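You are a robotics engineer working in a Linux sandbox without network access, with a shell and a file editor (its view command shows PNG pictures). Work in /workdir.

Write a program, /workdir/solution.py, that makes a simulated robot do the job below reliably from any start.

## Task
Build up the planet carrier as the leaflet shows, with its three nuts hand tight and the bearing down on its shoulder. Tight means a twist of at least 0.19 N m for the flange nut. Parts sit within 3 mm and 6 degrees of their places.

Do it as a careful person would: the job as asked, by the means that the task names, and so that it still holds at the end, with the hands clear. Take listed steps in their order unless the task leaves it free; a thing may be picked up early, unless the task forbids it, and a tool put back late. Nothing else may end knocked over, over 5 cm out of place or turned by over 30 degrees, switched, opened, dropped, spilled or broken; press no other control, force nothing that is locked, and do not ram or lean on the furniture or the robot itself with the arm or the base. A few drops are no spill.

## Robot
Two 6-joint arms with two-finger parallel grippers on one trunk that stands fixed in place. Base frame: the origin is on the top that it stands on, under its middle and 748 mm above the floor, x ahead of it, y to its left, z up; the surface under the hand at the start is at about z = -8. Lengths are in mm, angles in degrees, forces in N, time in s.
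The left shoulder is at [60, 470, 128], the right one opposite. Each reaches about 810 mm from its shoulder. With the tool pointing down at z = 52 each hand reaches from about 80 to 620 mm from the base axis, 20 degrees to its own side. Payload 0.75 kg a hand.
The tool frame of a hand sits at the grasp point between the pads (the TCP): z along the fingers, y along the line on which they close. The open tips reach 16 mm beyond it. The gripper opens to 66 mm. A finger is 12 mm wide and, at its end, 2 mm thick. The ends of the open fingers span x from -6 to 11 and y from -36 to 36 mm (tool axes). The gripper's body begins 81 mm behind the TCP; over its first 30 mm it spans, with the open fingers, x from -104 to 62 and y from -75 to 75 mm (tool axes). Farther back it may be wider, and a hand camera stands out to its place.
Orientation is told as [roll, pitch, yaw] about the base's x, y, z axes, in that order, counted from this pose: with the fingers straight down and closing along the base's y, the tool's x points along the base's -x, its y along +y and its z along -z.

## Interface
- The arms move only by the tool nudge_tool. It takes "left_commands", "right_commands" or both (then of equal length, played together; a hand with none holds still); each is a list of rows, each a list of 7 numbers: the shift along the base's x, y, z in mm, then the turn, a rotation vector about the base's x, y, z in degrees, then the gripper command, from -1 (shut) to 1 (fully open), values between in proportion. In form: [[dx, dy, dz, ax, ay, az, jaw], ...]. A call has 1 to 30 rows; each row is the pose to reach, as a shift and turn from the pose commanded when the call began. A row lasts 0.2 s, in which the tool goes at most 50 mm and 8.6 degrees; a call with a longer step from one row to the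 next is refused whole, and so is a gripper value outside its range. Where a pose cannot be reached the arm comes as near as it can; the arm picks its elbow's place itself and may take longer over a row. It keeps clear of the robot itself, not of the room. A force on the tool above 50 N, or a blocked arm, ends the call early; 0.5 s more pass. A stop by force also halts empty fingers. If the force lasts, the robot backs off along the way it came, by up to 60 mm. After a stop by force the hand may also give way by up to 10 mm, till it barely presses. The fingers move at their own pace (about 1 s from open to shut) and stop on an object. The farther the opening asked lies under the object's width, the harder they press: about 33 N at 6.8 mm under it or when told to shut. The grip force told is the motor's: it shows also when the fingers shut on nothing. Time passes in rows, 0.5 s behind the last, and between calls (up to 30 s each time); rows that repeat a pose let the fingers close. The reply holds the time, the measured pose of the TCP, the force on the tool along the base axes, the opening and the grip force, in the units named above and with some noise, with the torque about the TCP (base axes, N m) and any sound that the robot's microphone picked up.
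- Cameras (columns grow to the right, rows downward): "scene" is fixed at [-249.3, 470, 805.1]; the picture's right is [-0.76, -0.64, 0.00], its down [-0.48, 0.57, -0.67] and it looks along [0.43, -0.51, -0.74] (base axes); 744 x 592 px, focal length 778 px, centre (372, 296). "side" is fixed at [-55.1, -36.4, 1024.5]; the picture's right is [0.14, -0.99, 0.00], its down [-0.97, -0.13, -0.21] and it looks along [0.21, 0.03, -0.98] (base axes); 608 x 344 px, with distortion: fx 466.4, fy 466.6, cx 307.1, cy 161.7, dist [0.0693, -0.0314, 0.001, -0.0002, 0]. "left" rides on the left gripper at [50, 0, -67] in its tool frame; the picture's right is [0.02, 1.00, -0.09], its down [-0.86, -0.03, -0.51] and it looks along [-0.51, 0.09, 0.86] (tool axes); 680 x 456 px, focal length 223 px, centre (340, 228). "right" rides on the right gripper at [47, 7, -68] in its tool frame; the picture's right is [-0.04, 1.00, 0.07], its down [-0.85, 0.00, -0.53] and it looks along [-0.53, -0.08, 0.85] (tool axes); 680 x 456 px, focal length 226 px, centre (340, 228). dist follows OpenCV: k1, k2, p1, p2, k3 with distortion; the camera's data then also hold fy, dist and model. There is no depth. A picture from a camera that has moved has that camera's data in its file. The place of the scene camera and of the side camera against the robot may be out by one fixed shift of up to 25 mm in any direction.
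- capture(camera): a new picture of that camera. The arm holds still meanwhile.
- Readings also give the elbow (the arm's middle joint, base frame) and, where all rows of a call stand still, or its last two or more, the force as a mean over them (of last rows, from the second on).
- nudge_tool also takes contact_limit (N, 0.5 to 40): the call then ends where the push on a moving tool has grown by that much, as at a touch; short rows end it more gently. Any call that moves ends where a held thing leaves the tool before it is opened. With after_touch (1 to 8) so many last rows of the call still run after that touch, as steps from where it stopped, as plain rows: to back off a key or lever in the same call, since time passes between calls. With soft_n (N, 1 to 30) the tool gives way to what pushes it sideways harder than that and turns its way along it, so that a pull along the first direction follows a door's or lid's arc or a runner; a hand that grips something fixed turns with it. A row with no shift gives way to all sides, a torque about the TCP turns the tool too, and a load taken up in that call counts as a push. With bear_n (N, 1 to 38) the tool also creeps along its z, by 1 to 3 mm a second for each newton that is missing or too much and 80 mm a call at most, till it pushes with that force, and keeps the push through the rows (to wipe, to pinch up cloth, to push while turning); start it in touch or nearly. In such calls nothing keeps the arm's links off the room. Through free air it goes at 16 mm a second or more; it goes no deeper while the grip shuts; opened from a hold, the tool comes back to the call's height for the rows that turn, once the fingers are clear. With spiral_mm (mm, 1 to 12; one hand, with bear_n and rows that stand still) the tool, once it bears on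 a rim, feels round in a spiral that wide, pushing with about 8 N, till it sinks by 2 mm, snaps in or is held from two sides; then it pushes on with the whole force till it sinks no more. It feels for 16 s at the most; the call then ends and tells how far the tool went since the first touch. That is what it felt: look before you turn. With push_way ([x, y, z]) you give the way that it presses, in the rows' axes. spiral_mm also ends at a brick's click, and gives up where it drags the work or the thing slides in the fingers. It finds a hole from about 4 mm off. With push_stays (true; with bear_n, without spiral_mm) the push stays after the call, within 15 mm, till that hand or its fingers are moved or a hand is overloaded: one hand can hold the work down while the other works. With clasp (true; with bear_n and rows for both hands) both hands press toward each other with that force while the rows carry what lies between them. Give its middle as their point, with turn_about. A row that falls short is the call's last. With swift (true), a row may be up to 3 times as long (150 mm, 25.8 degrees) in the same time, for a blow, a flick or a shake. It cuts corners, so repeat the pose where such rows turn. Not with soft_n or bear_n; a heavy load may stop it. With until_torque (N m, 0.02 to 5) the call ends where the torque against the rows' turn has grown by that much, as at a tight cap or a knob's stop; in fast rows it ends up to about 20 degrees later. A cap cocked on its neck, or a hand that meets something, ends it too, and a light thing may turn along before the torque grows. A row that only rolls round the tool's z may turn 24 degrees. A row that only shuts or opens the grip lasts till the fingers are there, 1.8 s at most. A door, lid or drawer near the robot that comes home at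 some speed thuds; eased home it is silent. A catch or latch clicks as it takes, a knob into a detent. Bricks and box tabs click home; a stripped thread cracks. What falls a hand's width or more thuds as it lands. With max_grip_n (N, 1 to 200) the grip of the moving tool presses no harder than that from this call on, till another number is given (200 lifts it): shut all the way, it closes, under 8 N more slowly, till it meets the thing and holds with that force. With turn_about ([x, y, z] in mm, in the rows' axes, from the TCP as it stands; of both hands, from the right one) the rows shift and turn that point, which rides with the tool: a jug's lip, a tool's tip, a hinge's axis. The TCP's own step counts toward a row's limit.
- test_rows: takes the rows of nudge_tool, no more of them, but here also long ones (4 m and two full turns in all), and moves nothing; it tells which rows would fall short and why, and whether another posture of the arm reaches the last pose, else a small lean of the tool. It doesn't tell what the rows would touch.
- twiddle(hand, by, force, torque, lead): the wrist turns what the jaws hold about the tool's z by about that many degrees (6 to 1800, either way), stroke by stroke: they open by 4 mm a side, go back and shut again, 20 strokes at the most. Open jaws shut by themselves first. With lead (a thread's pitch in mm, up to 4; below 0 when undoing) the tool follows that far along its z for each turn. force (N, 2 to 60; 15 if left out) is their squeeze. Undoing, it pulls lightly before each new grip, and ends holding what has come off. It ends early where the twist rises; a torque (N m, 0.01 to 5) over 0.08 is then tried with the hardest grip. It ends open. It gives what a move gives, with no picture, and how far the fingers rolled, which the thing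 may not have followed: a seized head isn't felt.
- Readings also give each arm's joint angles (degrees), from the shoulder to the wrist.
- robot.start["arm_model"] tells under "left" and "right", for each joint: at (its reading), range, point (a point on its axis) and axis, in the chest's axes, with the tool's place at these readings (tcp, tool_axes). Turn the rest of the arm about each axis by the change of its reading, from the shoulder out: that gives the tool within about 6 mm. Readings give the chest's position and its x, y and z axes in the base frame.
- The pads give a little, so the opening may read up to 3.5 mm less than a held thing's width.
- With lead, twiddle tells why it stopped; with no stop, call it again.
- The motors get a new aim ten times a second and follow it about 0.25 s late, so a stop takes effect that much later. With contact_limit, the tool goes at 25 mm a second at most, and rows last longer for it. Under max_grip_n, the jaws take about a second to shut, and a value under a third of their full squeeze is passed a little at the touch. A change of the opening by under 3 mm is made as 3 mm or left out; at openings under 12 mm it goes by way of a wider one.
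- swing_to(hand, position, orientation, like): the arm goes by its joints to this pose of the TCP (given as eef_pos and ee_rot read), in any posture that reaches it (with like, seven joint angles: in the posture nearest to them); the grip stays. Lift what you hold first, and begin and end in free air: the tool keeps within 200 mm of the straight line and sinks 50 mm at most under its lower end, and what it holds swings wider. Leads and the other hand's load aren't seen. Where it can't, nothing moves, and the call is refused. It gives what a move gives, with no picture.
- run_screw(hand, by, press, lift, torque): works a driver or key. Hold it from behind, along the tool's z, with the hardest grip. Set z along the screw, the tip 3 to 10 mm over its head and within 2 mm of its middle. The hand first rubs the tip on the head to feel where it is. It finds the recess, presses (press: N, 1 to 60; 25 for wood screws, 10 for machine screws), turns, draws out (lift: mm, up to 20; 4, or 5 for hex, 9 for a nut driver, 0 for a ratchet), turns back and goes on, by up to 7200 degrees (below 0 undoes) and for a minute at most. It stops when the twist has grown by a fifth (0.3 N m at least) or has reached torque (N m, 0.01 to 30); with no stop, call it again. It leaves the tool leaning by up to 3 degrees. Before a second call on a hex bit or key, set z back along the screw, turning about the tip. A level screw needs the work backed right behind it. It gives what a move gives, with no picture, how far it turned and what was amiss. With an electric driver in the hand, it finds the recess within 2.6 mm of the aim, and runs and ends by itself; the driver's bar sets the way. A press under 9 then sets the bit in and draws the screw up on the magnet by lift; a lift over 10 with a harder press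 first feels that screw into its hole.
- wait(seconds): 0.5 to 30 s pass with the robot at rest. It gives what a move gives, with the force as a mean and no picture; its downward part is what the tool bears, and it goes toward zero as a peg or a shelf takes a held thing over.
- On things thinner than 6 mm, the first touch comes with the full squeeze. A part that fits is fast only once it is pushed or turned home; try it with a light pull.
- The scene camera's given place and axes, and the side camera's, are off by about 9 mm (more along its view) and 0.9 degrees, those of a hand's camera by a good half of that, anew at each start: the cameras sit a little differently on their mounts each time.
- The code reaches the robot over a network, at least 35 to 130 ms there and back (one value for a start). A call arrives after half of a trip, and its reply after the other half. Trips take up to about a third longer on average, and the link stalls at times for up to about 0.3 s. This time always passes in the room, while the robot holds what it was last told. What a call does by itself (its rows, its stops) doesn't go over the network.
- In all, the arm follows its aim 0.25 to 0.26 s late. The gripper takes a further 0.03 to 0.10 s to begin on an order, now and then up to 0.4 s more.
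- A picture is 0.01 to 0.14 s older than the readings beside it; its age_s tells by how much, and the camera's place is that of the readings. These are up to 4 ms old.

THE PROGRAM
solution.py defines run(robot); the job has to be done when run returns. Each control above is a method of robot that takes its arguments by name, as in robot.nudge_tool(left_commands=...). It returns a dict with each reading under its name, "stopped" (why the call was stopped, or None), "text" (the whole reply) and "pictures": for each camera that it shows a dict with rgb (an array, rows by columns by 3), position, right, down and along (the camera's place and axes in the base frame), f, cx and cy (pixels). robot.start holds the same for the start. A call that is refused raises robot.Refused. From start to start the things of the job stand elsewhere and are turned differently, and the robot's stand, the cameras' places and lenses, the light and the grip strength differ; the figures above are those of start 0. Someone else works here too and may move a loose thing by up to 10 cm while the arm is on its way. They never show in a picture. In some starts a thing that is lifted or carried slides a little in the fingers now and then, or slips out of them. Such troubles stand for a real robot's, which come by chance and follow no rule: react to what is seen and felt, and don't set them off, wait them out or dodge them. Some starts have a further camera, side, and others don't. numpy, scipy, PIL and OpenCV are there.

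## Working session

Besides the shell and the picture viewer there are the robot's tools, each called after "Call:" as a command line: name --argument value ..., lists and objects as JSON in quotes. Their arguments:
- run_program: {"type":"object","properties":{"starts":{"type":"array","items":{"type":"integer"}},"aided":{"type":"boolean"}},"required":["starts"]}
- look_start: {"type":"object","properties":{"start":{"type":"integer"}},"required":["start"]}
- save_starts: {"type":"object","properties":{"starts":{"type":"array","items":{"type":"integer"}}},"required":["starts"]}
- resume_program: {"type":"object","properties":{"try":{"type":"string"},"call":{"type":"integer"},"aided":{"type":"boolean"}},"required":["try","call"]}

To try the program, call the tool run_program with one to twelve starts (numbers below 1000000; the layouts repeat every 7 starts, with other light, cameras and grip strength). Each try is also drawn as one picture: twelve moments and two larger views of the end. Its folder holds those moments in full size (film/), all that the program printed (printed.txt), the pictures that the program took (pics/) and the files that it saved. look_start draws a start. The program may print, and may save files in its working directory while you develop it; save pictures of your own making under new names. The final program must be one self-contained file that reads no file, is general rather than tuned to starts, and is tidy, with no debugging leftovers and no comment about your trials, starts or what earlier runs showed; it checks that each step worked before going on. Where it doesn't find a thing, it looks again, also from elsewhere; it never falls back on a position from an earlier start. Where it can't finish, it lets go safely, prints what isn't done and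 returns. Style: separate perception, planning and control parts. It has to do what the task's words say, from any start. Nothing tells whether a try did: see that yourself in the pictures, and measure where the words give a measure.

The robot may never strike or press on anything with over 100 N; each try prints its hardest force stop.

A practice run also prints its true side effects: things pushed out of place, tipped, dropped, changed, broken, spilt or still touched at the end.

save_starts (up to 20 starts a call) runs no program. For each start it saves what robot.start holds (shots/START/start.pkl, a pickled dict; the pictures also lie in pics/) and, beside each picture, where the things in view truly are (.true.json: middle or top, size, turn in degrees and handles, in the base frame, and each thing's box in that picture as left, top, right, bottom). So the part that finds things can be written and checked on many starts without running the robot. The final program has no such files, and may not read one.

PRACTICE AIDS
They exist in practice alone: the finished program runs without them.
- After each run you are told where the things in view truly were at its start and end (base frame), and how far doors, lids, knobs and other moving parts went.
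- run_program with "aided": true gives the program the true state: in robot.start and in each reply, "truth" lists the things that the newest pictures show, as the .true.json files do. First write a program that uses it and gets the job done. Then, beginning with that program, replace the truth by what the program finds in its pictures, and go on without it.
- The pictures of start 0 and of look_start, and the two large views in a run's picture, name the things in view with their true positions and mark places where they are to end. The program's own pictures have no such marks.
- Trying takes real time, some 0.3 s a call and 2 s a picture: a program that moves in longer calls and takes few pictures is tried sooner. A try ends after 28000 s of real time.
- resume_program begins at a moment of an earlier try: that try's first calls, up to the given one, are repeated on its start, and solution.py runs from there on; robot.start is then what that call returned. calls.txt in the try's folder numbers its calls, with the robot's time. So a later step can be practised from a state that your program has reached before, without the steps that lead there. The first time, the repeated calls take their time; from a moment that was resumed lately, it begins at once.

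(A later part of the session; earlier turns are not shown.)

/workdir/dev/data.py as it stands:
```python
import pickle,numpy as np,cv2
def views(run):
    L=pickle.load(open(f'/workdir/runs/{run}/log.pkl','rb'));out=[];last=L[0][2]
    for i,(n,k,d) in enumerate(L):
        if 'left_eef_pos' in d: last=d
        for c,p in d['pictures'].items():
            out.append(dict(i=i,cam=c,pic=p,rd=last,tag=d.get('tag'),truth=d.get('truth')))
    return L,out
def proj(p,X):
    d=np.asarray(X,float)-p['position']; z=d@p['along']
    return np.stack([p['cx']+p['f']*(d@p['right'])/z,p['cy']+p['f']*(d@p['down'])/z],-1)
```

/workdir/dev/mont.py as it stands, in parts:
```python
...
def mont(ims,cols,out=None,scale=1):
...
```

View /workdir/tmp/a.png

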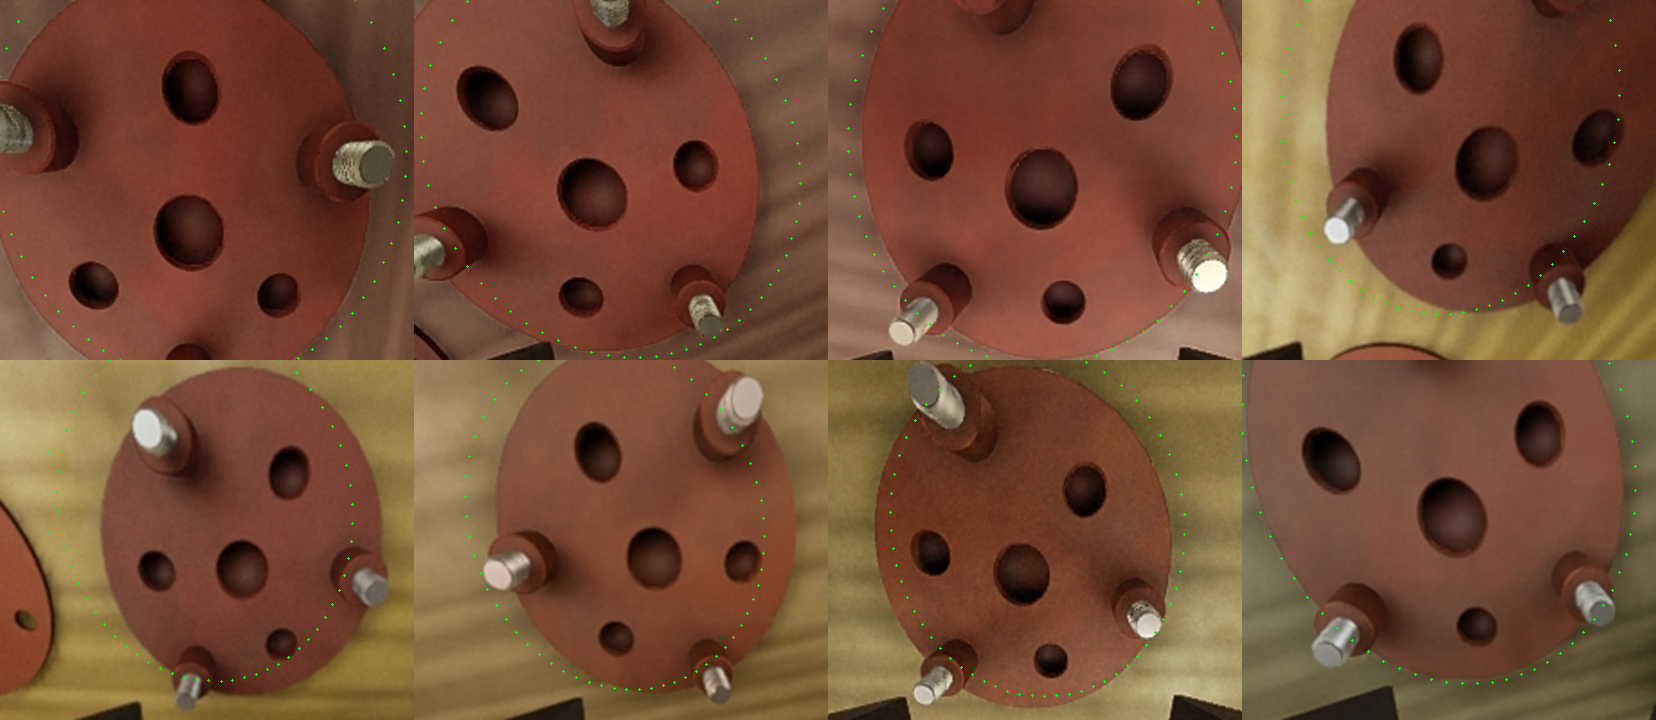

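View /workdir/tmp/b.png

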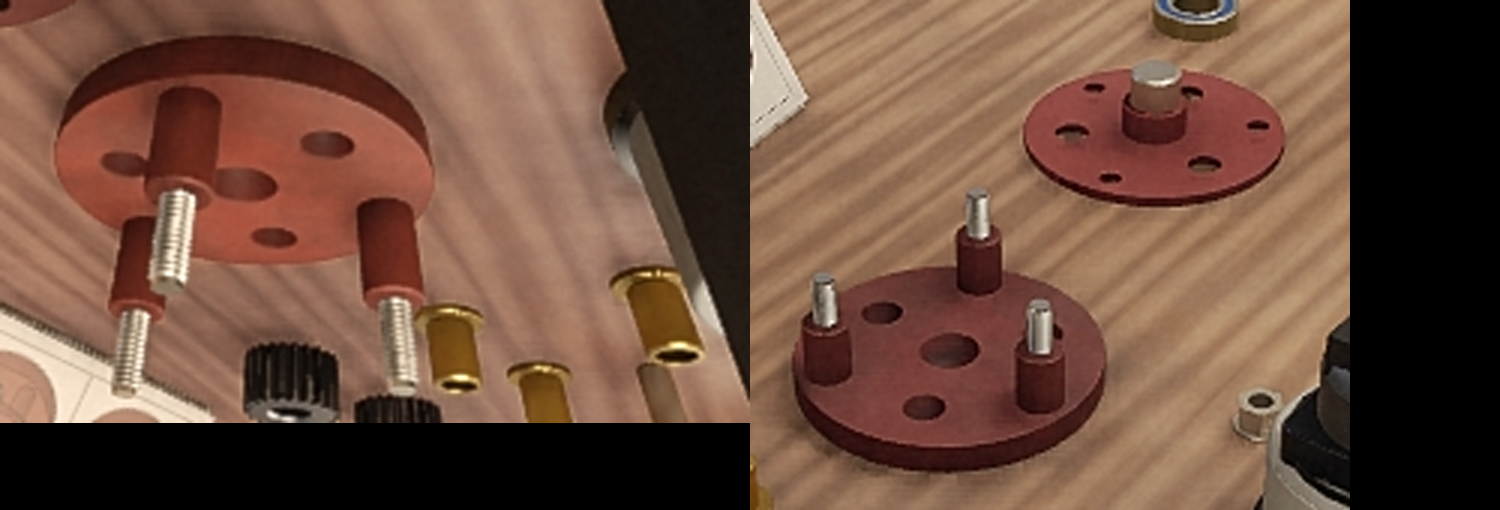

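```bash
cd /workdir
cat > dev/v0.py <<'E'
"""offline vision prototype with adjustable dimensions"""
import numpy as np, cv2
from scipy.spatial.transform import Rotation as Rot
def rot(w): return Rot.from_rotvec(w).as_matrix()
def rz(a): c,s=np.cos(a),np.sin(a); return np.array([[c,-s,0],[s,c,0],[0,0,1.]])
D0=dict(cR=66,cH=12,cHole=8.3,cMid=11,cPinR=39,cStudR=53,pR=9.5,pH=38,sR=4.8,sT=4.3,sH=61,
 vR=65,vH=5,vPin=9,vStud=6,vBR=15,vBH=21,vJR=12,vJT=11.5,vJH=39,
 pinR=7.9,pinT=7.5,pinH=43,bF=16,bFH=2,bR=10.8,bT=10.8,bI=8.3,bH=24.5,gR=24.7,gRoot=20.5,gH=22,gI=11.3,
 eR=23.5,eH=12,eI=12.5,eS1=15.7,eS2=20.3,nF=11,nFH=2,nA=8.5,nH=13,nI=5)
def ring(x,y,z,r,n):
    a=(np.arange(n)+.5)*2*np.pi/n
    return np.stack([x+r*np.cos(a),y+r*np.sin(a),0*a+z],1),np.stack([-np.sin(a),np.cos(a),0*a],1)
def tri(r,a0): return [(r*np.cos(a),r*np.sin(a)) for a in np.radians(a0+np.array([0,120,240]))]
def poly(v,z,ts):
    e=np.roll(v,-1,0)-v
    p=np.concatenate([v+e*t for t in ts]);t=np.concatenate([e/np.linalg.norm(e,axis=1)[:,None]]*len(ts))
    return np.c_[p,np.full(len(p),z)],np.c_[t,np.zeros(len(p))]
def shape(k,D):
    class d: pass
    for a,b in D.items(): setattr(d,a,b)
    if k=='carrier':
        cur=[ring(0,0,d.cH,d.cR,120),ring(0,0,0,d.cR,120),ring(0,0,d.cH,d.cMid,32)]+[ring(x,y,d.cH,d.cHole,24) for x,y in tri(d.cPinR,0)]
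        sol=[(0,0,d.cR,0,d.cH)]
        for x,y in tri(d.cStudR,60):
            cur+=[ring(x,y,d.cH,d.pR,24),ring(x,y,d.pH,d.pR,24),ring(x,y,d.sH,d.sT,16)]
            sol+=[(x,y,d.pR,d.cH,d.pH),(x,y,d.sR,d.pH,d.sH)]
        wal=sol[1:]
    if k=='cover':
        cur=[ring(0,0,d.vH,d.vR,120),ring(0,0,0,d.vR,120),ring(0,0,d.vH,d.vBR,36),ring(0,0,d.vBH,d.vBR,36),ring(0,0,d.vJH,d.vJT,36)]+[ring(x,y,d.vH,d.vPin,24) for x,y in tri(d.cPinR,0)]+[ring(x,y,d.vH,d.vStud,20) for x,y in tri(d.cStudR,60)]
        sol=[(0,0,d.vR,0,d.vH),(0,0,d.vBR,d.vH,d.vBH),(0,0,d.vJR,d.vBH,d.vJH)];wal=sol[1:]
    if k=='pin':
        cur=[ring(0,0,d.pinH,d.pinT,24),ring(0,0,0.5,d.pinR,24)];sol=wal=[(0,0,d.pinR,0,d.pinH)]
    if k=='bush':
        cur=[ring(0,0,d.bH,d.bT,32),ring(0,0,d.bH,d.bI,24),ring(0,0,d.bFH,d.bF,40)];sol=[(0,0,d.bF,0,d.bFH),(0,0,d.bR,d.bFH,d.bH)];wal=sol[1:]
    if k=='gear':
        a=np.radians((np.arange(24)[:,None]*15+np.array([-4.6,-1.7,1.7,4.6])).ravel());r=np.tile([d.gRoot,d.gR,d.gR,d.gRoot],24)
        cur=[ring(0,0,d.gH,d.gI,32),poly(np.stack([r*np.cos(a),r*np.sin(a)],1),d.gH,[.5])];sol=[(0,0,d.gR,0,d.gH)];wal=[]
    if k=='bearing':
        cur=[ring(0,0,d.eH,r,48) for r in (d.eR,d.eI,d.eS1,d.eS2)]+[ring(0,0,0,d.eR,48)];sol=[(0,0,d.eR,0,d.eH)];wal=[]
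    if k=='nut':
        a=np.radians(np.arange(6)*60.);r=d.nA/np.cos(np.pi/6)
        cur=[ring(0,0,d.nH,d.nI,20),poly(r*np.stack([np.cos(a),np.sin(a)],1),d.nH,[.2,.4,.6,.8]),ring(0,0,d.nFH,d.nF,32)];sol=[(0,0,d.nF,0,d.nFH),(0,0,r,d.nFH,d.nH)];wal=[]
    return cur,np.array(sol),wal
PERIOD=dict(carrier=120,cover=120,gear=15,nut=60)
def outline(k,D,eye):
    cur,sol,wal=shape(k,D);cur=list(cur)
    for x,y,r,z0,z1 in wal:
        v=eye[:2]-(x,y);dist=max(np.hypot(*v),1e-6);b=np.arctan2(v[1],v[0]);h=np.arccos(min(1,r/dist))
        z=z0+(z1-z0)*np.linspace(.1,.9,8)
        P=np.concatenate([np.stack([0*z+x+r*np.cos(b+g*h),0*z+y+r*np.sin(b+g*h),z],1) for g in(1,-1)])
        T=np.repeat([[0,0,1.],[0,0,-1.]],8,0)*(1 if dist>1.5*r else 1e-9)
        cur.append((P,T))
    return np.concatenate([c[0] for c in cur]),np.concatenate([c[1] for c in cur]),np.concatenate([np.full(len(c[0]),i) for i,c in enumerate(cur)]),sol
def hidden(P,eye,sol,eps=.05):
    d=eye-P
    t0=np.clip((sol[:,3]+eps-P[:,2:])/d[:,2:],0,1);t1=np.clip((sol[:,4]-eps-P[:,2:])/d[:,2:],0,1)
    ox=sol[:,0]-P[:,:1];oy=sol[:,1]-P[:,1:2]
    t=np.clip((ox*d[:,:1]+oy*d[:,1:2])/(d[:,:1]**2+d[:,1:2]**2+1e-9),t0,t1)
    return ((t1>t0)&(np.hypot(ox-t*d[:,:1],oy-t*d[:,1:2])<sol[:,2]-eps)).any(1)
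class View:
    def __init__(s,p,mask=None):
        s.rgb=p['rgb'];s.f=p['f'];s.c=np.array([p['cx']-.5,p['cy']-.5]);s.C=np.array(p['position'],float)
        u,_,vt=np.linalg.svd(np.stack([p['right'],p['down'],p['along']],1));s.R=u@vt
        s.C0=s.C.copy();s.R0=s.R.copy()
        s.mask=np.zeros(s.rgb.shape[:2],bool) if mask is None else mask
    @property
    def img(s):
        l=np.log(cv2.GaussianBlur(s.rgb.astype(np.float32),(0,0),.6)+20)
        return l@np.array([[.33,.34,.33],[1,-1,0],[.5,.5,-1]],np.float32).T
    def proj(s,X):
        q=(X-s.C)@s.R; return s.c+s.f*q[...,:2]/np.maximum(q[...,2:],1)
def sample(img,u):
    sh=u.shape[:-1];u=u.reshape(sh[0],-1,2).astype(np.float32)
    return cv2.remap(img,u[...,0],u[...,1],cv2.INTER_LINEAR,borderMode=cv2.BORDER_REPLICATE).reshape(*sh,*img.shape[2:])
def visible(v,k,D,pos,yaw,s,others=None):
    Rm=rz(yaw);eye=Rm.T@(v.C-pos)/s
    P,T,g,sol=outline(k,D,eye)
    X=pos+s*P@Rm.T;u=v.proj(X);t=v.proj(X+T@Rm.T*.1)-u;L=np.linalg.norm(t,axis=1)
    h,w=v.mask.shape
    ok=~hidden(P,eye,sol)&(L>1e-4)&(u[:,0]>3)&(u[:,0]<w-4)&(u[:,1]>3)&(u[:,1]<h-4)&((X-v.C)@v.R[:,2]>10)
    ok[ok]=~v.mask[u[ok,1].astype(int),u[ok,0].astype(int)]
    if others is not None and len(others): ok&=~hidden(X,v.C,others,-.5)
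    i=np.nonzero(ok)[0]
    return i,X[i],u[i],np.stack([-t[i,1],t[i,0]],1)/L[i,None],g[i]
def profile(img,u,n,rng):
    o=np.arange(-rng-.5,rng+.51,.5);t=np.stack([-n[:,1],n[:,0]],1)
    q=u[:,None]+n[:,None]*o[None,:,None]
    a=sample(img,q+t[:,None]*.6);b=sample(img,q-t[:,None]*.6);m=(a+b)/2
    gn=np.linalg.norm(m[:,2:]-m[:,:-2],axis=2);gt=np.linalg.norm(a-b,axis=2)[:,1:-1]/1.2
    return o[1:-1],gn,gt
def evidence(gn,gt,g0=.04): return (gn**2-gt**2)/(gn**2+gt**2+g0**2)
def peaks(o,gn,gt,sig):
    e=np.maximum(gn-gt,0)
    pk=np.zeros_like(e,bool);pk[:,1:-1]=(gn[:,1:-1]>=gn[:,2:])&(gn[:,1:-1]>gn[:,:-2])
    sc=e*pk*np.exp(-.5*(o/sig)**2);j=np.clip(sc.argmax(1),1,len(o)-2);r=np.arange(len(j))
    a,b,c=gn[r,j-1],gn[r,j],gn[r,j+1]
    off=o[j]+.25*np.clip((c-a)/np.maximum(2*b-a-c,1e-6),-1,1)
    w=e[r,j]*pk[r,j];return off,w**2/(w**2+.04**2)
def jac_point(v,X,n):
    q=(X-v.C)@v.R
    return (v.f/q[:,2:]*np.c_[n,-(n*q[:,:2]).sum(1)/q[:,2]])@v.R.T
def shift_search(img,u,n,rng,step=1.):
    gx=cv2.Sobel(img,cv2.CV_32F,1,0)/8;gy=cv2.Sobel(img,cv2.CV_32F,0,1)/8
    xx,yy,xy=(gx*gx).sum(2),(gy*gy).sum(2),(gx*gy).sum(2);den=xx+yy+.03**2
    return cv2.GaussianBlur(np.dstack([(xx-yy)/den,2*xy/den]),(0,0),1.)
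E
cat > tmp/fit1.py <<'E'
import sys;sys.path.insert(0,'dev')
from data import *;from mont import mont;from v0 import *
import pickle
def finger_mask(ims):
    m=np.percentile(np.stack([i.max(2) for i in ims]),80,axis=0)<70
    return cv2.dilate(m.astype(np.uint8),np.ones((7,7)))>0
def refine(v,img,parts,D,sigs=(4,3,2,1.5,1)):
    for sg in sigs:
        A=np.diag([1/20**2]*3+[1/.1**2]*3);b=-A@np.r_[v.C-v.C0,Rot.from_matrix(v.R@v.R0.T).as_rotvec()];sc=[]
        for k,pos,yaw,s in parts:
            i,X,u,n,g=visible(v,k,D,pos,yaw,s)
            if len(i)<10: continue
            o,gn,gt=profile(img,u,n,2*sg+1);off,w=peaks(o,gn,gt,sg*1.5);w=w/(1+(off/sg)**2)
            J=jac_point(v,X,n);J=-np.c_[J,np.cross(X-v.C,J)]
            A+=J.T@(J*w[:,None]);b+=J.T@(w*off);sc+=list(evidence(gn,gt)[:,len(o)//2])
        d=np.linalg.solve(A,b);v.C=v.C+d[:3];v.R=rot(d[3:])@v.R
    return np.mean(sc) if sc else 0
KN={'planet pin':'pin','flanged bush':'bush','planet gear':'gear','carrier cover':'cover','blue-sealed bearing':'bearing','flange nut':'nut','planet carrier':'carrier'}
def draw(v,parts,D,z=2):
    im=cv2.resize(v.rgb[...,::-1],None,fx=z,fy=z,interpolation=cv2.INTER_CUBIC)
    for k,pos,yaw,s in parts:
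        for q in visible(v,k,D,pos,yaw,s)[2]: cv2.circle(im,tuple(np.round((q+.5)*z-.5).astype(int).tolist()),1,(0,255,0),-1)
    return im
def coarse(v,img,parts,D):
    F=shift_search(img,0,0,0);best=(-1,)
    C0,R0=v.C.copy(),v.R.copy()
    for dz in (-12,-6,0,6,12):
        v.C=C0+[0,0,dz]
        vs=[visible(v,k,D,pos,yaw,s) for k,pos,yaw,s in parts]
        X=np.concatenate([a[1] for a in vs]);n=np.concatenate([a[3] for a in vs]);w=np.minimum(1,(150/np.linalg.norm(X-v.C,axis=1))**3)
        sel=np.random.default_rng(0).random(len(w))<w*200/w.sum();X=X[sel];n=n[sel]
        g=np.arange(-30,30.1,1.5);G=np.stack(np.meshgrid(g,g,[0]),-1).reshape(-1,3)
        sc=(sample(F,v.proj(X[None]-G[:,None]))*np.stack([n[:,0]**2-n[:,1]**2,2*n[:,0]*n[:,1]],1)).sum(2).mean(1)
        if sc.max()>best[0]: best=(sc.max(),v.C+G[sc.argmax()])
    v.C=best[1];return best[0]
if __name__=='__main__':
    L,V=views('004_start3');D=dict(D0)
    mk={h:finger_mask([v['pic']['rgb'] for v in V if v['cam']==h and v['tag'] in('carrier','part')]) for h in('left','right')}
    ims=[]
    for w in [v for v in V if v['tag']=='carrier'][2:20:16]+[v for v in V if v['tag']=='part'][18:20]:
        k='carrier' if w['tag']=='carrier' else 'cover'
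        t=[t for t in w['truth'] if KN.get(t['name'])==k][0];res=[]
        for dy in (0,30,60,90):
            v=View(w['pic'],mk[w['cam']]);img=v.img
            parts=[(k,np.r_[t['centre'][:2],t['foot_top_z'][0]],np.radians(t['yaw']+dy),123/132)]
            c=coarse(v,img,parts,D);res.append((refine(v,img,parts,D),dy,c,v,parts))
        print([np.round(r[:3],2) for r in res]);r=max(res,key=lambda r:r[0]);ims.append(draw(r[3],r[4],D,3)[100:700,700:1400])
    mont(ims,2,'tmp/a.png')
E
time python3 tmp/fit1.py
```

```text
[array([0.16, 0.  , 0.11]), array([ 0.06, 30.  ,  0.15]), array([ 0.17, 60.  ,  0.17]), array([ 0.42, 90.  ,  0.25])]
[array([0.18, 0.  , 0.18]), array([ 0.08, 30.  ,  0.12]), array([ 0.25, 60.  ,  0.14]), array([ 0.64, 90.  ,  0.49])]
[array([0.51, 0.  , 0.5 ]), array([ 0.47, 30.  ,  0.5 ]), array([ 0.5 , 60.  ,  0.51]), array([ 0.71, 90.  ,  0.65])]
[array([0.54, 0.  , 0.47]), array([ 0.54, 30.  ,  0.46]), array([ 0.5 , 60.  ,  0.45]), array([ 0.75, 90.  ,  0.63])]
real	0m2.854s
user	0m2.735s
sys	0m0.326s
```

View /workdir/tmp/a.png

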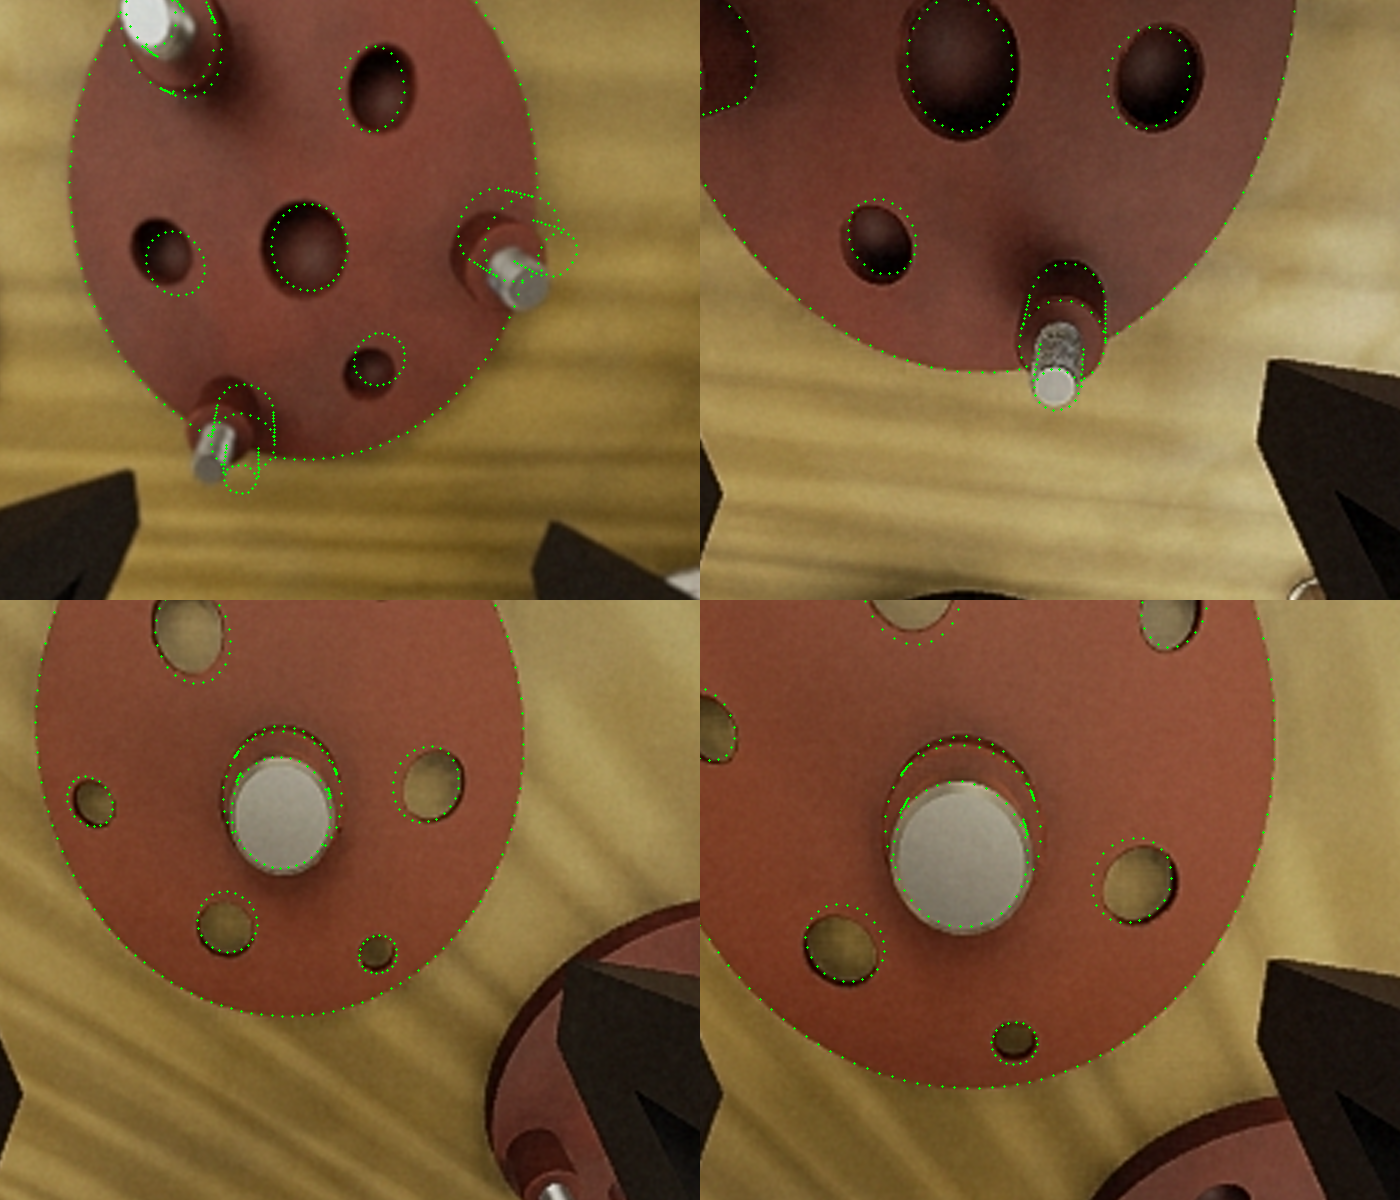

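```bash
cd /workdir && cat > tmp/fit2.py <<'E'
import sys;sys.path.insert(0,'dev');sys.path.insert(0,'tmp')
from fit1 import *
from xbase import rpy
D=dict(D0);D.update(cPinR=40,cStudR=54,vPin=8.5,cMid=12,cHole=8.8,vJT=12.2,vJR=12.4)
def parts_of(truth,s): return [(KN[t['name']],np.r_[t['centre'][:2],t['foot_top_z'][0]],np.radians(t['yaw']+90),s) for t in truth if t['name'] in KN]
def axes(m,q):
    R=np.eye(3);t=np.zeros(3);A=[];P=[]
    for j in (0,1,3,4,5,6):
        a=np.array(m['axis'][j]);a/=np.linalg.norm(a);p=np.array(m['point'][j])+[0,0,128]
        A.append(R@a);P.append(R@p+t)
        r=rot(a*np.radians(q[j]-m['at'][j]));t=t+R@(p-r@p);R=R@r
    return np.array(A),np.array(P),R@(np.array(m['tcp'])+[0,0,128])+t
def pred(v,x):
    C=v.C0+v.R0@x[6:9];R=v.R0@rot(x[9:12])
    for j in range(5,-1,-1):
        r=rot(v.A[j]*x[j]);C=v.P[j]+r@(C-v.P[j]);R=r@R
    return C,R
from scipy.optimize import least_squares
def fitkin(vs):
    def f(x):
        r=[x[:6]/.05,x[6:9]/5,x[9:12]/.01]
        for v in vs:
            C,R=pred(v,x);r+=[(C-v.C)/2,Rot.from_matrix(R@v.R.T).as_rotvec()/.01]
        return np.concatenate(r)
    return least_squares(f,np.zeros(12),loss='soft_l1',x_scale=[.01]*6+[1]*3+[.01]*3).x
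if __name__=='__main__':
  ALL=[]
  for run,s in (('004_start0',142),('004_start3',123),('004_start4',126),('004_start12',138)):
    L,V=views(run);s/=132
    for h in('left','right'):
        W=[v for v in V if v['cam']==h and v['tag'] in('carrier','part','home')];mk=finger_mask([w['pic']['rgb'] for w in W]);vs=[]
        for w in W:
            v=View(w['pic'],mk);v.tag=w['tag'];v.run=run;v.h=h;v.rd=w['rd'];v.q=np.array(w['rd'][h+'_joint angles']);v.A,v.P,v.tcp=axes(L[0][2]['arm_model'][h],v.q)
            v.parts=parts_of(L[0][2]['truth'],s)
            if run=='004_start0' and w['i']>137: v.parts=[p for p in v.parts if p[0]!='cover']
            vs.append(v);v.sc=0
            if w['tag']!='carrier': continue
            img=v.img;k,pos,yaw,_=[p for p in v.parts if p[0]=='carrier'][0];res=[]
            for dy in (-6,0,6):
                r=rz(np.radians(dy));v.C=pos+r@(v.C0-pos);v.R=r@v.R0
                c=coarse(v,img,[(k,pos,yaw,s)],D);res.append((refine(v,img,[(k,pos,yaw,s)],D,(5,4,3,3,2,1.5,1)),v.C,v.R))
            v.sc,v.C,v.R=max(res,key=lambda r:r[0])
            v.sc=refine(v,img,v.parts,D,(3,2,1.5,1))
        for it in range(2):
          x=fitkin([v for v in vs if v.sc>.45])
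          for v in vs:
            if v.sc<.5 or it:
                old=v.sc,v.C,v.R
                v.C,v.R=pred(v,x);img=v.img;coarse(v,img,v.parts,D);v.sc=refine(v,img,v.parts,D)
                if v.sc<old[0]: v.sc,v.C,v.R=old
        print(run,h,np.degrees(x[:6]).round(1),x[6:9].round(1),np.degrees(x[9:]).round(1),' '.join(str(int(v.sc*10)) for v in vs),flush=True)
        ALL+=vs
  pickle.dump((ALL,D),open('tmp/all.pkl','wb'))
E
time python3 tmp/fit2.py
```

```text
004_start0 left [-0.9 -0.  -0.7 -0.4  2.7 -4. ] [ 1.1  1.6 -1.6] [-0.4  0.1  0.1] 6 6 5 7 5 5 6 5 6 6 6 7 7 7 6 7 7 6 5 7 6 6 6 6 6 6 6 5 6 6 4 5 5 4 6
004_start0 right [-0.1 -0.1  0.3  0.4 -0.4 -4.8] [-2.7  2.2 -0.7] [-0.1  0.3  0.1] 5 5 6 5 6 5 5 6 6 6 5 5 6 6 6 5 5 5 6 8 6 6 9 6 8 7 5 7 5 6 8 6
004_start3 left [-0.3 -0.7  0.2  2.5 -0.8  5.6] [-1.  -5.3  3. ] [ 0.3 -0.3 -0.4] 6 6 5 6 5 6 6 6 6 7 6 7 7 7 6 7 6 5 4 6 4 5 5 5 5 5 5 5 6 5 6 5 5 4 5
004_start3 right [-0.2 -0.4  0.   0.6  0.1  0.3] [ 3.9  2.8 13.3] [0.3 0.3 0.2] 5 5 6 5 5 5 6 6 5 6 4 6 6 5 5 5 6 5 6 7 5 6 9 9 4 6 4 8 6 4 8 6
004_start4 left [ 0.1  0.1  0.2  0.9 -1.   2.2] [-5.5 -2.5  4.1] [-0.5 -0.1 -0.1] 6 6 5 6 5 6 6 5 6 7 6 7 7 6 6 7 6 5 5 6 5 5 5 5 5 6 5 5 6 6 5 5 5 3 6
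004_start4 right [ 0.5  0.6 -1.  -3.2  1.9  1.6] [-2.6  0.6  7.1] [-0.2 -0.3 -0.1] 5 5 6 5 5 5 6 6 5 6 5 6 6 5 6 5 7 7 5 7 6 5 9 8 7 5 4 6 6 4 6 7
004_start12 left [-0.3 -0.1 -0.2 -0.2  0.7  0.2] [-0.6 -0.  -3.8] [0.1 0.1 0.1] 6 6 5 6 5 6 6 5 6 6 6 7 7 7 7 7 6 5 5 6 4 5 7 7 5 6 4 4 6 6 4 6 5 4 5
004_start12 right [-0.3 -0.3 -0.1  0.7  0.5  1.5] [ 4.2 -4.9  7.1] [-0.3 -0.   0. ] 5 5 6 5 6 4 6 6 5 5 5 6 6 6 6 5 7 7 5 7 7 5 8 7 4 5 4 6 5 4 6 7
real	1m52.109s
user	1m51.046s
sys	0m4.799s
```

```bash
cd /workdir && cat > tmp/fit3.py <<'E'
import sys;sys.path.insert(0,'dev');sys.path.insert(0,'tmp')
from fit2 import *
import v0,functools
ALL,D=pickle.load(open('tmp/all.pkl','rb'))
_sh=v0.shape;cache={}
def shp(k,D):
    key=(k,tuple(D.values()))
    if key not in cache: cache[key]=_sh(k,D)
    return cache[key]
v0.shape=shp
for k,offs in(('gear',np.arange(0,15,2.5)),('nut',np.arange(0,60,10))):
    sc=np.zeros(len(offs))
    for v in [v for v in ALL if v.tag=='part'][::3]:
        img=v.img
        for kk,pos,yaw,s in v.parts:
            if kk==k and np.linalg.norm(pos-v.C)<190:
                for j,a in enumerate(offs):
                    i,X,u,n,g=visible(v,k,D,pos,yaw+np.radians(a),s)
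                    if len(i): o,gn,gt=profile(img,u,n,1);sc[j]+=evidence(gn,gt).max(1).mean()
    print(k,sc.round(1))
    for v in ALL: v.parts=[(kk,pos,yaw+(np.radians(offs[sc.argmax()]) if kk==k else 0),s) for kk,pos,yaw,s in v.parts]
names=list(D);ND=len(names);idx={};x0=[];sig=[]
x0=[D[n] for n in names];sig=[1.5]*ND
for n,sg in dict(cR=.001,sH=.3,vJH=.3,pinH=.2,bH=.2,gH=.2,eH=.1,nH=.2).items(): sig[names.index(n)]=sg
for v in ALL:
    if v.run not in idx: idx[v.run]=len(x0);x0+=[v.parts[0][3]];sig+=[.003]
    v.keys=[]
    for k,pos,yaw,s in v.parts:
        key=(v.run,k,*pos[:2])
        if key not in idx: idx[key]=len(x0);x0+=[pos[0],pos[1],yaw];sig+=[.3,.3,.006]
        v.keys.append(idx[key])
x0=np.array(x0);sig=np.array(sig);x=x0.copy()
dep={k:[n for n in names if any(not np.allclose(a,b) for a,b in zip(outline(k,D,np.array([200,0,200.]))[:1],outline(k,{**D,n:D[n]+.1},np.array([200,0,200.]))[:1]))] for k in KN.values()}
for it,sg in enumerate((2,1.5,1,1,.8)):
    H=np.diag(1/sig**2);B=H@(x0-x);back=[];tot=[]
    for v in ALL:
        img=v.img;Jc=[];Jx=[];r=[];W=[]
        v.parts=[(k,np.r_[x[j:j+2],pos[2]],x[j+2],x[idx[v.run]]) for (k,pos,_,_),j in zip(v.parts,v.keys)]
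        for (k,pos,yaw,s),j in zip(v.parts,v.keys):
            dist=np.linalg.norm(pos-v.C)
            if dist>380: continue
            i,X,u,n,g=visible(v,k,D,pos,yaw,s)
            if len(i)<10: continue
            o,gn,gt=profile(img,u,n,2*sg+1);off,w=peaks(o,gn,gt,sg*1.5);w=w/(1+(off/sg)**2)*min(1,130/dist)*.3
            J=jac_point(v,X,n);Jc.append(-np.c_[J,np.cross(X-v.C,J)]);K=np.zeros((len(i),len(x)))
            K[:,j:j+2]=J[:,:2];K[:,j+2]=np.cross(X-pos,J)[:,2];K[:,idx[v.run]]=((X-pos)*J).sum(1)/s
            eye=rz(yaw).T@(v.C-pos)/s
            for nm in dep[k]:
                X2=pos+s*outline(k,{**D,nm:D[nm]+.01},eye)[0][i]@rz(yaw).T
                K[:,names.index(nm)]=((X2-X)*J).sum(1)*100
            Jx.append(K);r.append(off);W.append(w)
        Jc,Jx,r,W=map(np.concatenate,(Jc,Jx,r,W))
        A=np.diag([1/20**2]*3+[1/.1**2]*3)+Jc.T@(Jc*W[:,None]);Ai=np.linalg.inv(A);Cx=Jc.T@(Jx*W[:,None]);bc=Jc.T@(W*r);v.cov=Ai
        H+=Jx.T@(Jx*W[:,None])-Cx.T@Ai@Cx;B+=Jx.T@(W*r)-Cx.T@Ai@bc;back.append((Ai,Cx,bc));tot.append(np.sqrt((W*r*r).sum()/W.sum()))
    d=np.linalg.solve(H,B);x+=d
    for v,(Ai,Cx,bc) in zip(ALL,back):
        e=Ai@(bc-Cx@d);v.C=v.C+e[:3];v.R=rot(e[3:])@v.R
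    D=dict(zip(names,x[:ND]));print(it,np.mean(tot).round(3),flush=True)
print(' '.join(f'{n}={D[n]:.2f}' for n in names));print([round(x[j]*132,2) for k,j in idx.items() if isinstance(k,str)])
pickle.dump((ALL,D),open('tmp/all2.pkl','wb'))
E
time python3 tmp/fit3.py
cat > tmp/fit4.py <<'E'
import sys;sys.path.insert(0,'dev');sys.path.insert(0,'tmp')
from fit2 import *
np.set_printoptions(suppress=True,linewidth=200,precision=2)
ALL,D=pickle.load(open('tmp/all2.pkl','rb'))
for run in sorted({v.run for v in ALL}):
  for h in('left','right'):
    vs=[v for v in ALL if v.run==run and v.h==h];x=fitkin(vs);E=[]
    for v in vs:
        C,R=pred(v,x);J=np.r_[np.cross(v.A,v.C0-v.P).T,v.A.T]
        e=np.r_[v.C-C,Rot.from_matrix(v.R@R.T).as_rotvec()];dq=np.linalg.solve(J,e);E.append(np.r_[e[:3],np.degrees(e[3:]),np.degrees(dq)])
    E=np.array(E);print(run,h,np.degrees(x[:6]),x[6:9],'\n   std',E.std(0), 'fk',np.abs([v.tcp-v.rd[h+'_eef_pos'] for v in vs]).max())
    if run=='004_start0' and h=='left':
        for v,e in zip(vs,E): print(v.q[[0,1,3,4,5,6]].round().astype(int),e[6:],np.degrees(np.sqrt(np.diag(v.cov)[3:])).max().round(2))
E
python3 tmp/fit4.py
```

```text
gear [0. 0. 0. 0. 0. 0.]
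nut [0. 0. 0. 0. 0. 0.]
0 1.041
1 0.637
2 0.472
3 0.457
4 0.409
cR=66.00 cH=13.09 cHole=8.62 cMid=12.45 cPinR=41.35 cStudR=52.37 pR=9.96 pH=38.56 sR=5.15 sT=4.22 sH=60.76 vR=65.18 vH=5.06 vPin=8.39 vStud=5.39 vBR=15.85 vBH=20.30 vJR=12.38 vJT=12.62 vJH=37.33 pinR=7.69 pinT=7.63 pinH=42.21 bF=16.18 bFH=1.36 bR=10.54 bT=10.50 bI=7.60 bH=23.93 gR=24.94 gRoot=21.00 gH=21.04 gI=10.80 eR=23.37 eH=11.75 eI=12.46 eS1=16.09 eS2=19.98 nF=11.00 nFH=1.07 nA=8.79 nH=12.65 nI=4.84
[np.float64(141.16), np.float64(122.22), np.float64(125.44), np.float64(136.89)]
004_start0 left [-0.83 -0.09 -0.61 -0.43  2.61 -3.97] [ 0.8   2.35 -1.03] 
   std [2.44 1.66 1.13 0.27 0.32 0.15 0.49 1.06 1.93 0.22 1.08 0.76] fk 0.664313428535479
[78 49 38 -7 95  4] [ 0.15  0.16 -0.4   0.12  0.14  0.22] 0.18
[ 78  41  52   1  84 -16] [ 0.07  0.07 -0.24  0.2   0.08  0.22] 0.16
[75 42 46 -4 96 52] [ 0.16  0.69 -1.37 -0.03  0.8   0.14] 0.21
[ 74  41  50   5  91 -11] [ 0.07  0.19 -0.41  0.1   0.3   0.33] 0.17
[ 72  59  16   5 120  47] [ 0.23  3.29 -6.56 -0.1   3.49  0.65] 0.2
[68 48 42 14 99 44] [ 0.22  1.19 -2.8  -0.19  1.6   0.69] 0.19
[ 77  49  33  -2 106   3] [ 0.11  0.33 -0.75  0.02  0.31  0.27] 0.26
[76 34 60 -6 88 90] [ 0.    0.46 -0.86  0.12  0.52 -0.01] 0.16
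[ 70  57  17  10 114  34] [ 0.18  3.23 -6.48  0.12  3.63  1.15] 0.14
[ 70  58  15  10 116  27] [ 0.21  3.42 -6.81  0.18  3.6   1.1 ] 0.14
[75 45 46 -4 92 38] [ 0.13  0.58 -1.32  0.15  0.66  0.17] 0.18
[ 82  30  64  -3  83 -85] [-0.21 -0.42  0.54  0.48 -0.36 -0.12] 0.19
[ 83  40  49 -12  97 -46] [-0.01 -0.35  0.39  0.24 -0.5   0.03] 0.18
[ 83  44  43 -13 100 -44] [ 0.01 -0.47  0.55  0.22 -0.59  0.14] 0.18
[ 82  39  50  -6  94 -71] [-0.06 -0.25  0.24  0.29 -0.28  0.07] 0.14
[ 84  25  73 -11  76 -95] [-0.27 -0.45  0.48  0.65 -0.51 -0.22] 0.15
[101 -12 119  -2  72 -40] [-1.19 -1.08  0.76  0.48 -0.11 -1.54] 0.25
[ 99  -8 127  -1  60  -9] [-0.98 -0.86  0.66  0.51  0.01 -1.37] 0.17
[ 95  -8 128   0  60  59] [-1.01 -0.57  0.42  0.49  0.2  -1.43] 0.16
[ 86 -19 127   1  73 -60] [-1.42 -0.39  0.4   0.3   0.01 -1.47] 0.33
[ 84 -15 135   0  61  13] [-1.17 -0.17  0.15  0.31  0.05 -1.49] 0.17
[ 83 -15 135   0  60  31] [-1.12 -0.07  0.13  0.27  0.09 -1.38] 0.15
[ 73   1 107   1  72 -36] [-0.47  0.13 -0.11  0.17  0.2  -0.53] 0.25
[ 73   4 112  -1  63 -13] [-0.23  0.03  0.05  0.05 -0.08 -0.34] 0.15
[ 71   5 113   0  63  44] [-0.17  0.23 -0.12 -0.03  0.01 -0.46] 0.21
[ 71 -15 123   2  73 -57] [-1.05  0.13  0.02  0.19  0.02 -1.22] 0.43
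[ 71 -12 131   0  61   7] [-0.9   0.35 -0.16  0.3   0.06 -1.32] 0.13
[ 69 -11 131   0  60  36] [-0.59  0.3  -0.04 -0.07 -0.05 -0.81] 0.13
[ 55   4 104   2  73 -54] [-0.16  0.58 -0.31  0.07 -0.08 -0.09] 0.22
[ 55   8 108   0  64 -20] [-0.14  0.8  -0.76  0.17  0.39 -0.36] 0.26
[ 53   8 109   0  64  40] [-0.34  1.21 -1.19  0.41  0.79 -0.72] 0.74
[ 48 -12 120   2  72 -52] [-0.51  0.75 -0.22  0.08 -0.39 -0.43] 0.44
[ 48  -9 128  -1  60 -16] [-0.67  0.67 -0.15  0.4  -0.57 -1.07] 0.24
[ 46  -9 129   0  61  54] [-0.95  2.08 -1.83  0.82  1.28 -1.48] 1.23
[ 56 -18 114   1  85   2] [-0.65  0.67 -0.21 -0.09 -0.25 -0.62] 0.4
004_start0 right [-0.02  0.09  0.08  0.25 -0.24 -4.71] [-2.52  2.17 -0.38] 
   std [1.48 1.65 0.79 0.75 0.32 0.86 1.26 0.36 0.3  0.84 0.31 1.23] fk 0.6444894299925892
004_start12 left [-0.25 -0.02 -0.2  -0.24  0.54  0.11] [-0.34  0.65 -3.87] 
   std [1.02 0.89 0.57 0.18 0.16 0.07 0.32 0.27 0.29 0.19 0.21 0.39] fk 0.7468009916984784
004_start12 right [-0.43 -0.11 -0.1   0.79  0.48  1.34] [ 3.74 -3.86  6.4 ] 
   std [0.74 0.47 0.44 0.14 0.18 0.07 0.13 0.24 0.23 0.17 0.2  0.22] fk 0.6612068465790344
004_start3 left [-0.41 -0.74  0.51  2.6  -1.15  5.49] [-1.18 -4.06  2.85] 
   std [0.71 1.61 1.39 0.57 0.2  0.13 0.4  0.5  1.02 0.57 0.72 0.71] fk 0.6198065174397129
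004_start3 right [-0.2  -0.26 -0.01  0.65  0.12  0.25] [ 3.97  3.23 12.57] 
   std [0.92 1.86 0.53 0.53 0.48 0.22 0.89 0.52 0.36 0.48 0.39 1.17] fk 0.693326369331956
004_start4 left [-0.02 -0.05  0.4   1.07 -1.14  1.99] [-5.48 -2.03  4.67] 
   std [1.01 0.79 0.5  0.12 0.24 0.1  0.32 0.26 0.44 0.25 0.3  0.45] fk 0.6616863303560763
004_start4 right [ 0.47  0.76 -0.69 -3.12  1.49  1.54] [-3.35  2.09  5.47] 
   std [1.83 1.59 1.01 0.34 0.43 0.09 0.55 0.38 0.55 0.51 0.39 0.79] fk 0.8300981891217987
real	0m17.060s
user	0m31.568s
sys	0m1.518s
```

```bash
cd /workdir && cat > tmp/fit5.py <<'E'
import sys;sys.path.insert(0,'dev');sys.path.insert(0,'tmp')
from fit2 import *
from scipy.optimize import minimize
from scipy.linalg import block_diag,cho_factor,cho_solve
np.set_printoptions(suppress=True,linewidth=200,precision=2)
ALL,D=pickle.load(open('tmp/all2.pkl','rb'))
dg=np.pi/180
def feats(v,prev):
    C=v.C0;J=np.r_[np.cross(v.A,C-v.P).T*dg,v.A.T];q=np.radians(v.q[[0,1,3,4,5,6]]);F={}
    tr=lambda M:np.r_[M,0*M]
    ro=lambda M,p:np.r_[np.cross(M.T,C-p).T*dg,M]
    F['offA']=J[:,:3];F['offW']=J[:,3:];F['mountT']=tr(v.R0);F['mountR']=ro(v.R0,C)
    F['baseT']=tr(np.eye(3));F['baseR']=ro(np.eye(3),v.P[0])
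    L=np.stack([v.P[2]-v.P[1],v.P[4]-v.P[2],v.tcp-v.P[4]],1);F['len']=tr(L/np.linalg.norm(L,axis=0))
    F['twist']=np.concatenate([ro(np.cross(v.A[0],v.A[1])[:,None],v.P[1]),ro(L[:,:1]/306,v.P[2]),ro(np.cross(v.A[3],v.A[4])[:,None],v.P[4]),ro(np.cross(v.A[4],v.A[5])[:,None],v.P[4])],1)
    for nm,s in(('A',slice(0,3)),('W',slice(3,6))):
        F['ecc1'+nm]=np.c_[(J*np.sin(q))[:,s],(J*np.cos(q))[:,s]]
        F['ecc2'+nm]=np.c_[(J*np.sin(2*q))[:,s],(J*np.cos(2*q))[:,s]]
        F['ecc4'+nm]=np.c_[(J*np.sin(4*q))[:,s],(J*np.cos(4*q))[:,s]]
        F['back'+nm]=(J*np.clip((v.q-prev.q)[[0,1,3,4,5,6]],-1,1))[:,s]
    ms=[((v.P[1]+v.P[2])/2,1.2,1),((v.P[2]+v.P[4])/2,1.,2),(v.P[4],.5,2),(v.P[5],1.,4)]
    tau=np.array([sum(m*np.cross(p-v.P[j],[0,0,-.00981])@v.A[j] for p,m,k in ms if j<=k) for j in range(6)])
    F['sagA']=(J*tau)[:,1:3];F['sagW']=(J*tau)[:,3:5];F['flopW']=(J*np.tanh(tau/.05))[:,3:5]
    F['lin']=tr(np.kron((v.tcp-[200,0,100])/300,np.eye(3)))
    F['linR']=ro(np.kron((v.tcp-[200,0,100])/300,np.eye(3)),v.tcp)
    return F,J
S=[]
for run in sorted({v.run for v in ALL}):
  for h in('left','right'):
    vs=[v for v in ALL if v.run==run and v.h==h];x=fitkin(vs)
    FF=[feats(v,p) for v,p in zip(vs[1:],vs)];vs=vs[1:];E=[];N=[]
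    for v,(F,J) in zip(vs,FF):
        C,R=pred(v,x);e=np.r_[v.C-C,Rot.from_matrix(v.R@R.T).as_rotvec()/dg]
        E.append(e+J@x[:6]/dg+F['mountT']@x[6:9]+F['mountR']@x[9:]/dg);k=np.array([1,1,1]+[1/dg]*3);N.append(v.cov*np.outer(k,k))
    Ph={k:np.concatenate([F[k] for F,J in FF]) for k in FF[0][0]}
    K={k:P@P.T for k,P in Ph.items()};K['meas']=block_diag(*N);K['wT']=np.diag([1,1,1,0,0,0.]*len(vs));K['wR']=np.diag([0,0,0,1,1,1.]*len(vs))
    S.append((np.concatenate(E),K,Ph,run+h))
names=list(S[0][1])
def nll(p):
    t=0;g=np.zeros(len(p))
    for e,K,_,_ in S:
        M=sum(np.exp(2*a)*K[n] for a,n in zip(p,names));c=cho_factor(M);Mi=cho_solve(c,np.eye(len(e)));al=Mi@e
        t+=.5*e@al+np.log(np.diag(c[0])).sum();G=Mi-np.outer(al,al);g+=[np.exp(2*a)*(G*K[n]).sum() for a,n in zip(p,names)]
    return t,g
r=minimize(nll,np.full(len(names),-1.),jac=True,method='L-BFGS-B',bounds=[(-6,3)]*len(names));print({n:round(float(np.exp(a)),3) for n,a in zip(names,r.x)})
for e,K,Ph,nm in S:
    M=sum(np.exp(2*a)*K[n] for a,n in zip(r.x,names));al=np.linalg.solve(M,e)
    print(nm,*[(n,np.exp(2*r.x[names.index(n)])*Ph[n].T@al) for n in('sagA','backA','backW','baseT','mountT')])
E
time python3 tmp/fit5.py | sed 's/array//g'
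```

```text
{'offA': 0.294, 'offW': 2.043, 'mountT': 4.188, 'mountR': 0.313, 'baseT': 2.362, 'baseR': 0.293, 'len': 0.367, 'twist': 0.03, 'ecc1A': 0.003, 'ecc2A': 0.042, 'ecc4A': 0.019, 'backA': 0.004, 'ecc1W': 0.002, 'ecc2W': 0.002, 'ecc4W': 0.002, 'backW': 0.022, 'sagA': 0.002, 'sagW': 0.002, 'flopW': 0.002, 'lin': 0.129, 'linR': 0.04, 'meas': 0.751, 'wT': 0.176, 'wR': 0.023}
004_start0left ('sagA', ([-0., -0.])) ('backA', ([ 0.,  0., -0.])) ('backW', ([-0.01,  0.03, -0.06])) ('baseT', ([ 7.73,  0.22, -1.1 ])) ('mountT', ([ 0.24,  2.98, -2.54]))
004_start0right ('sagA', ([-0., -0.])) ('backA', ([ 0.,  0., -0.])) ('backW', ([-0.01,  0.01, -0.04])) ('baseT', ([-0.63, -0.42, -1.39])) ('mountT', ([-2.79,  2.72, -1.45]))
004_start12left ('sagA', ([-0.,  0.])) ('backA', ([ 0.,  0., -0.])) ('backW', ([-0.  , -0.  , -0.02])) ('baseT', ([ 2.37, -0.38, -0.29])) ('mountT', ([-0.5 ,  1.16, -4.44]))
004_start12right ('sagA', ([-0., -0.])) ('backA', ([ 0.,  0., -0.])) ('backW', ([-0.01, -0.01, -0.  ])) ('baseT', ([ 0.78, -0.73, -0.17])) ('mountT', ([ 3.7 , -3.98,  6.52]))
004_start3left ('sagA', ([-0., -0.])) ('backA', ([-0.,  0., -0.])) ('backW', ([ 0.  , -0.  , -0.02])) ('baseT', ([-3.89,  2.14,  0.44])) ('mountT', ([-1.29, -2.71,  2.74]))
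004_start3right ('sagA', ([-0., -0.])) ('backA', ([ 0.,  0., -0.])) ('backW', ([ 0.  , -0.01, -0.  ])) ('baseT', ([-0.53, -0.42,  0.11])) ('mountT', ([ 3.99,  3.17, 12.4 ]))
004_start4left ('sagA', ([-0., -0.])) ('backA', ([-0.,  0., -0.])) ('backW', ([-0.  ,  0.01, -0.03])) ('baseT', ([-2.53,  1.08,  0.45])) ('mountT', ([-5.37, -1.55,  4.6 ]))
004_start4right ('sagA', ([-0., -0.])) ('backA', ([-0., -0.,  0.])) ('backW', ([-0.01,  0.01, -0.03])) ('baseT', ([ 5.32,  1.61, -0.07])) ('mountT', ([-3.23,  1.71,  5.42]))
real	0m5.137s
user	0m6.513s
sys	0m0.197s
```

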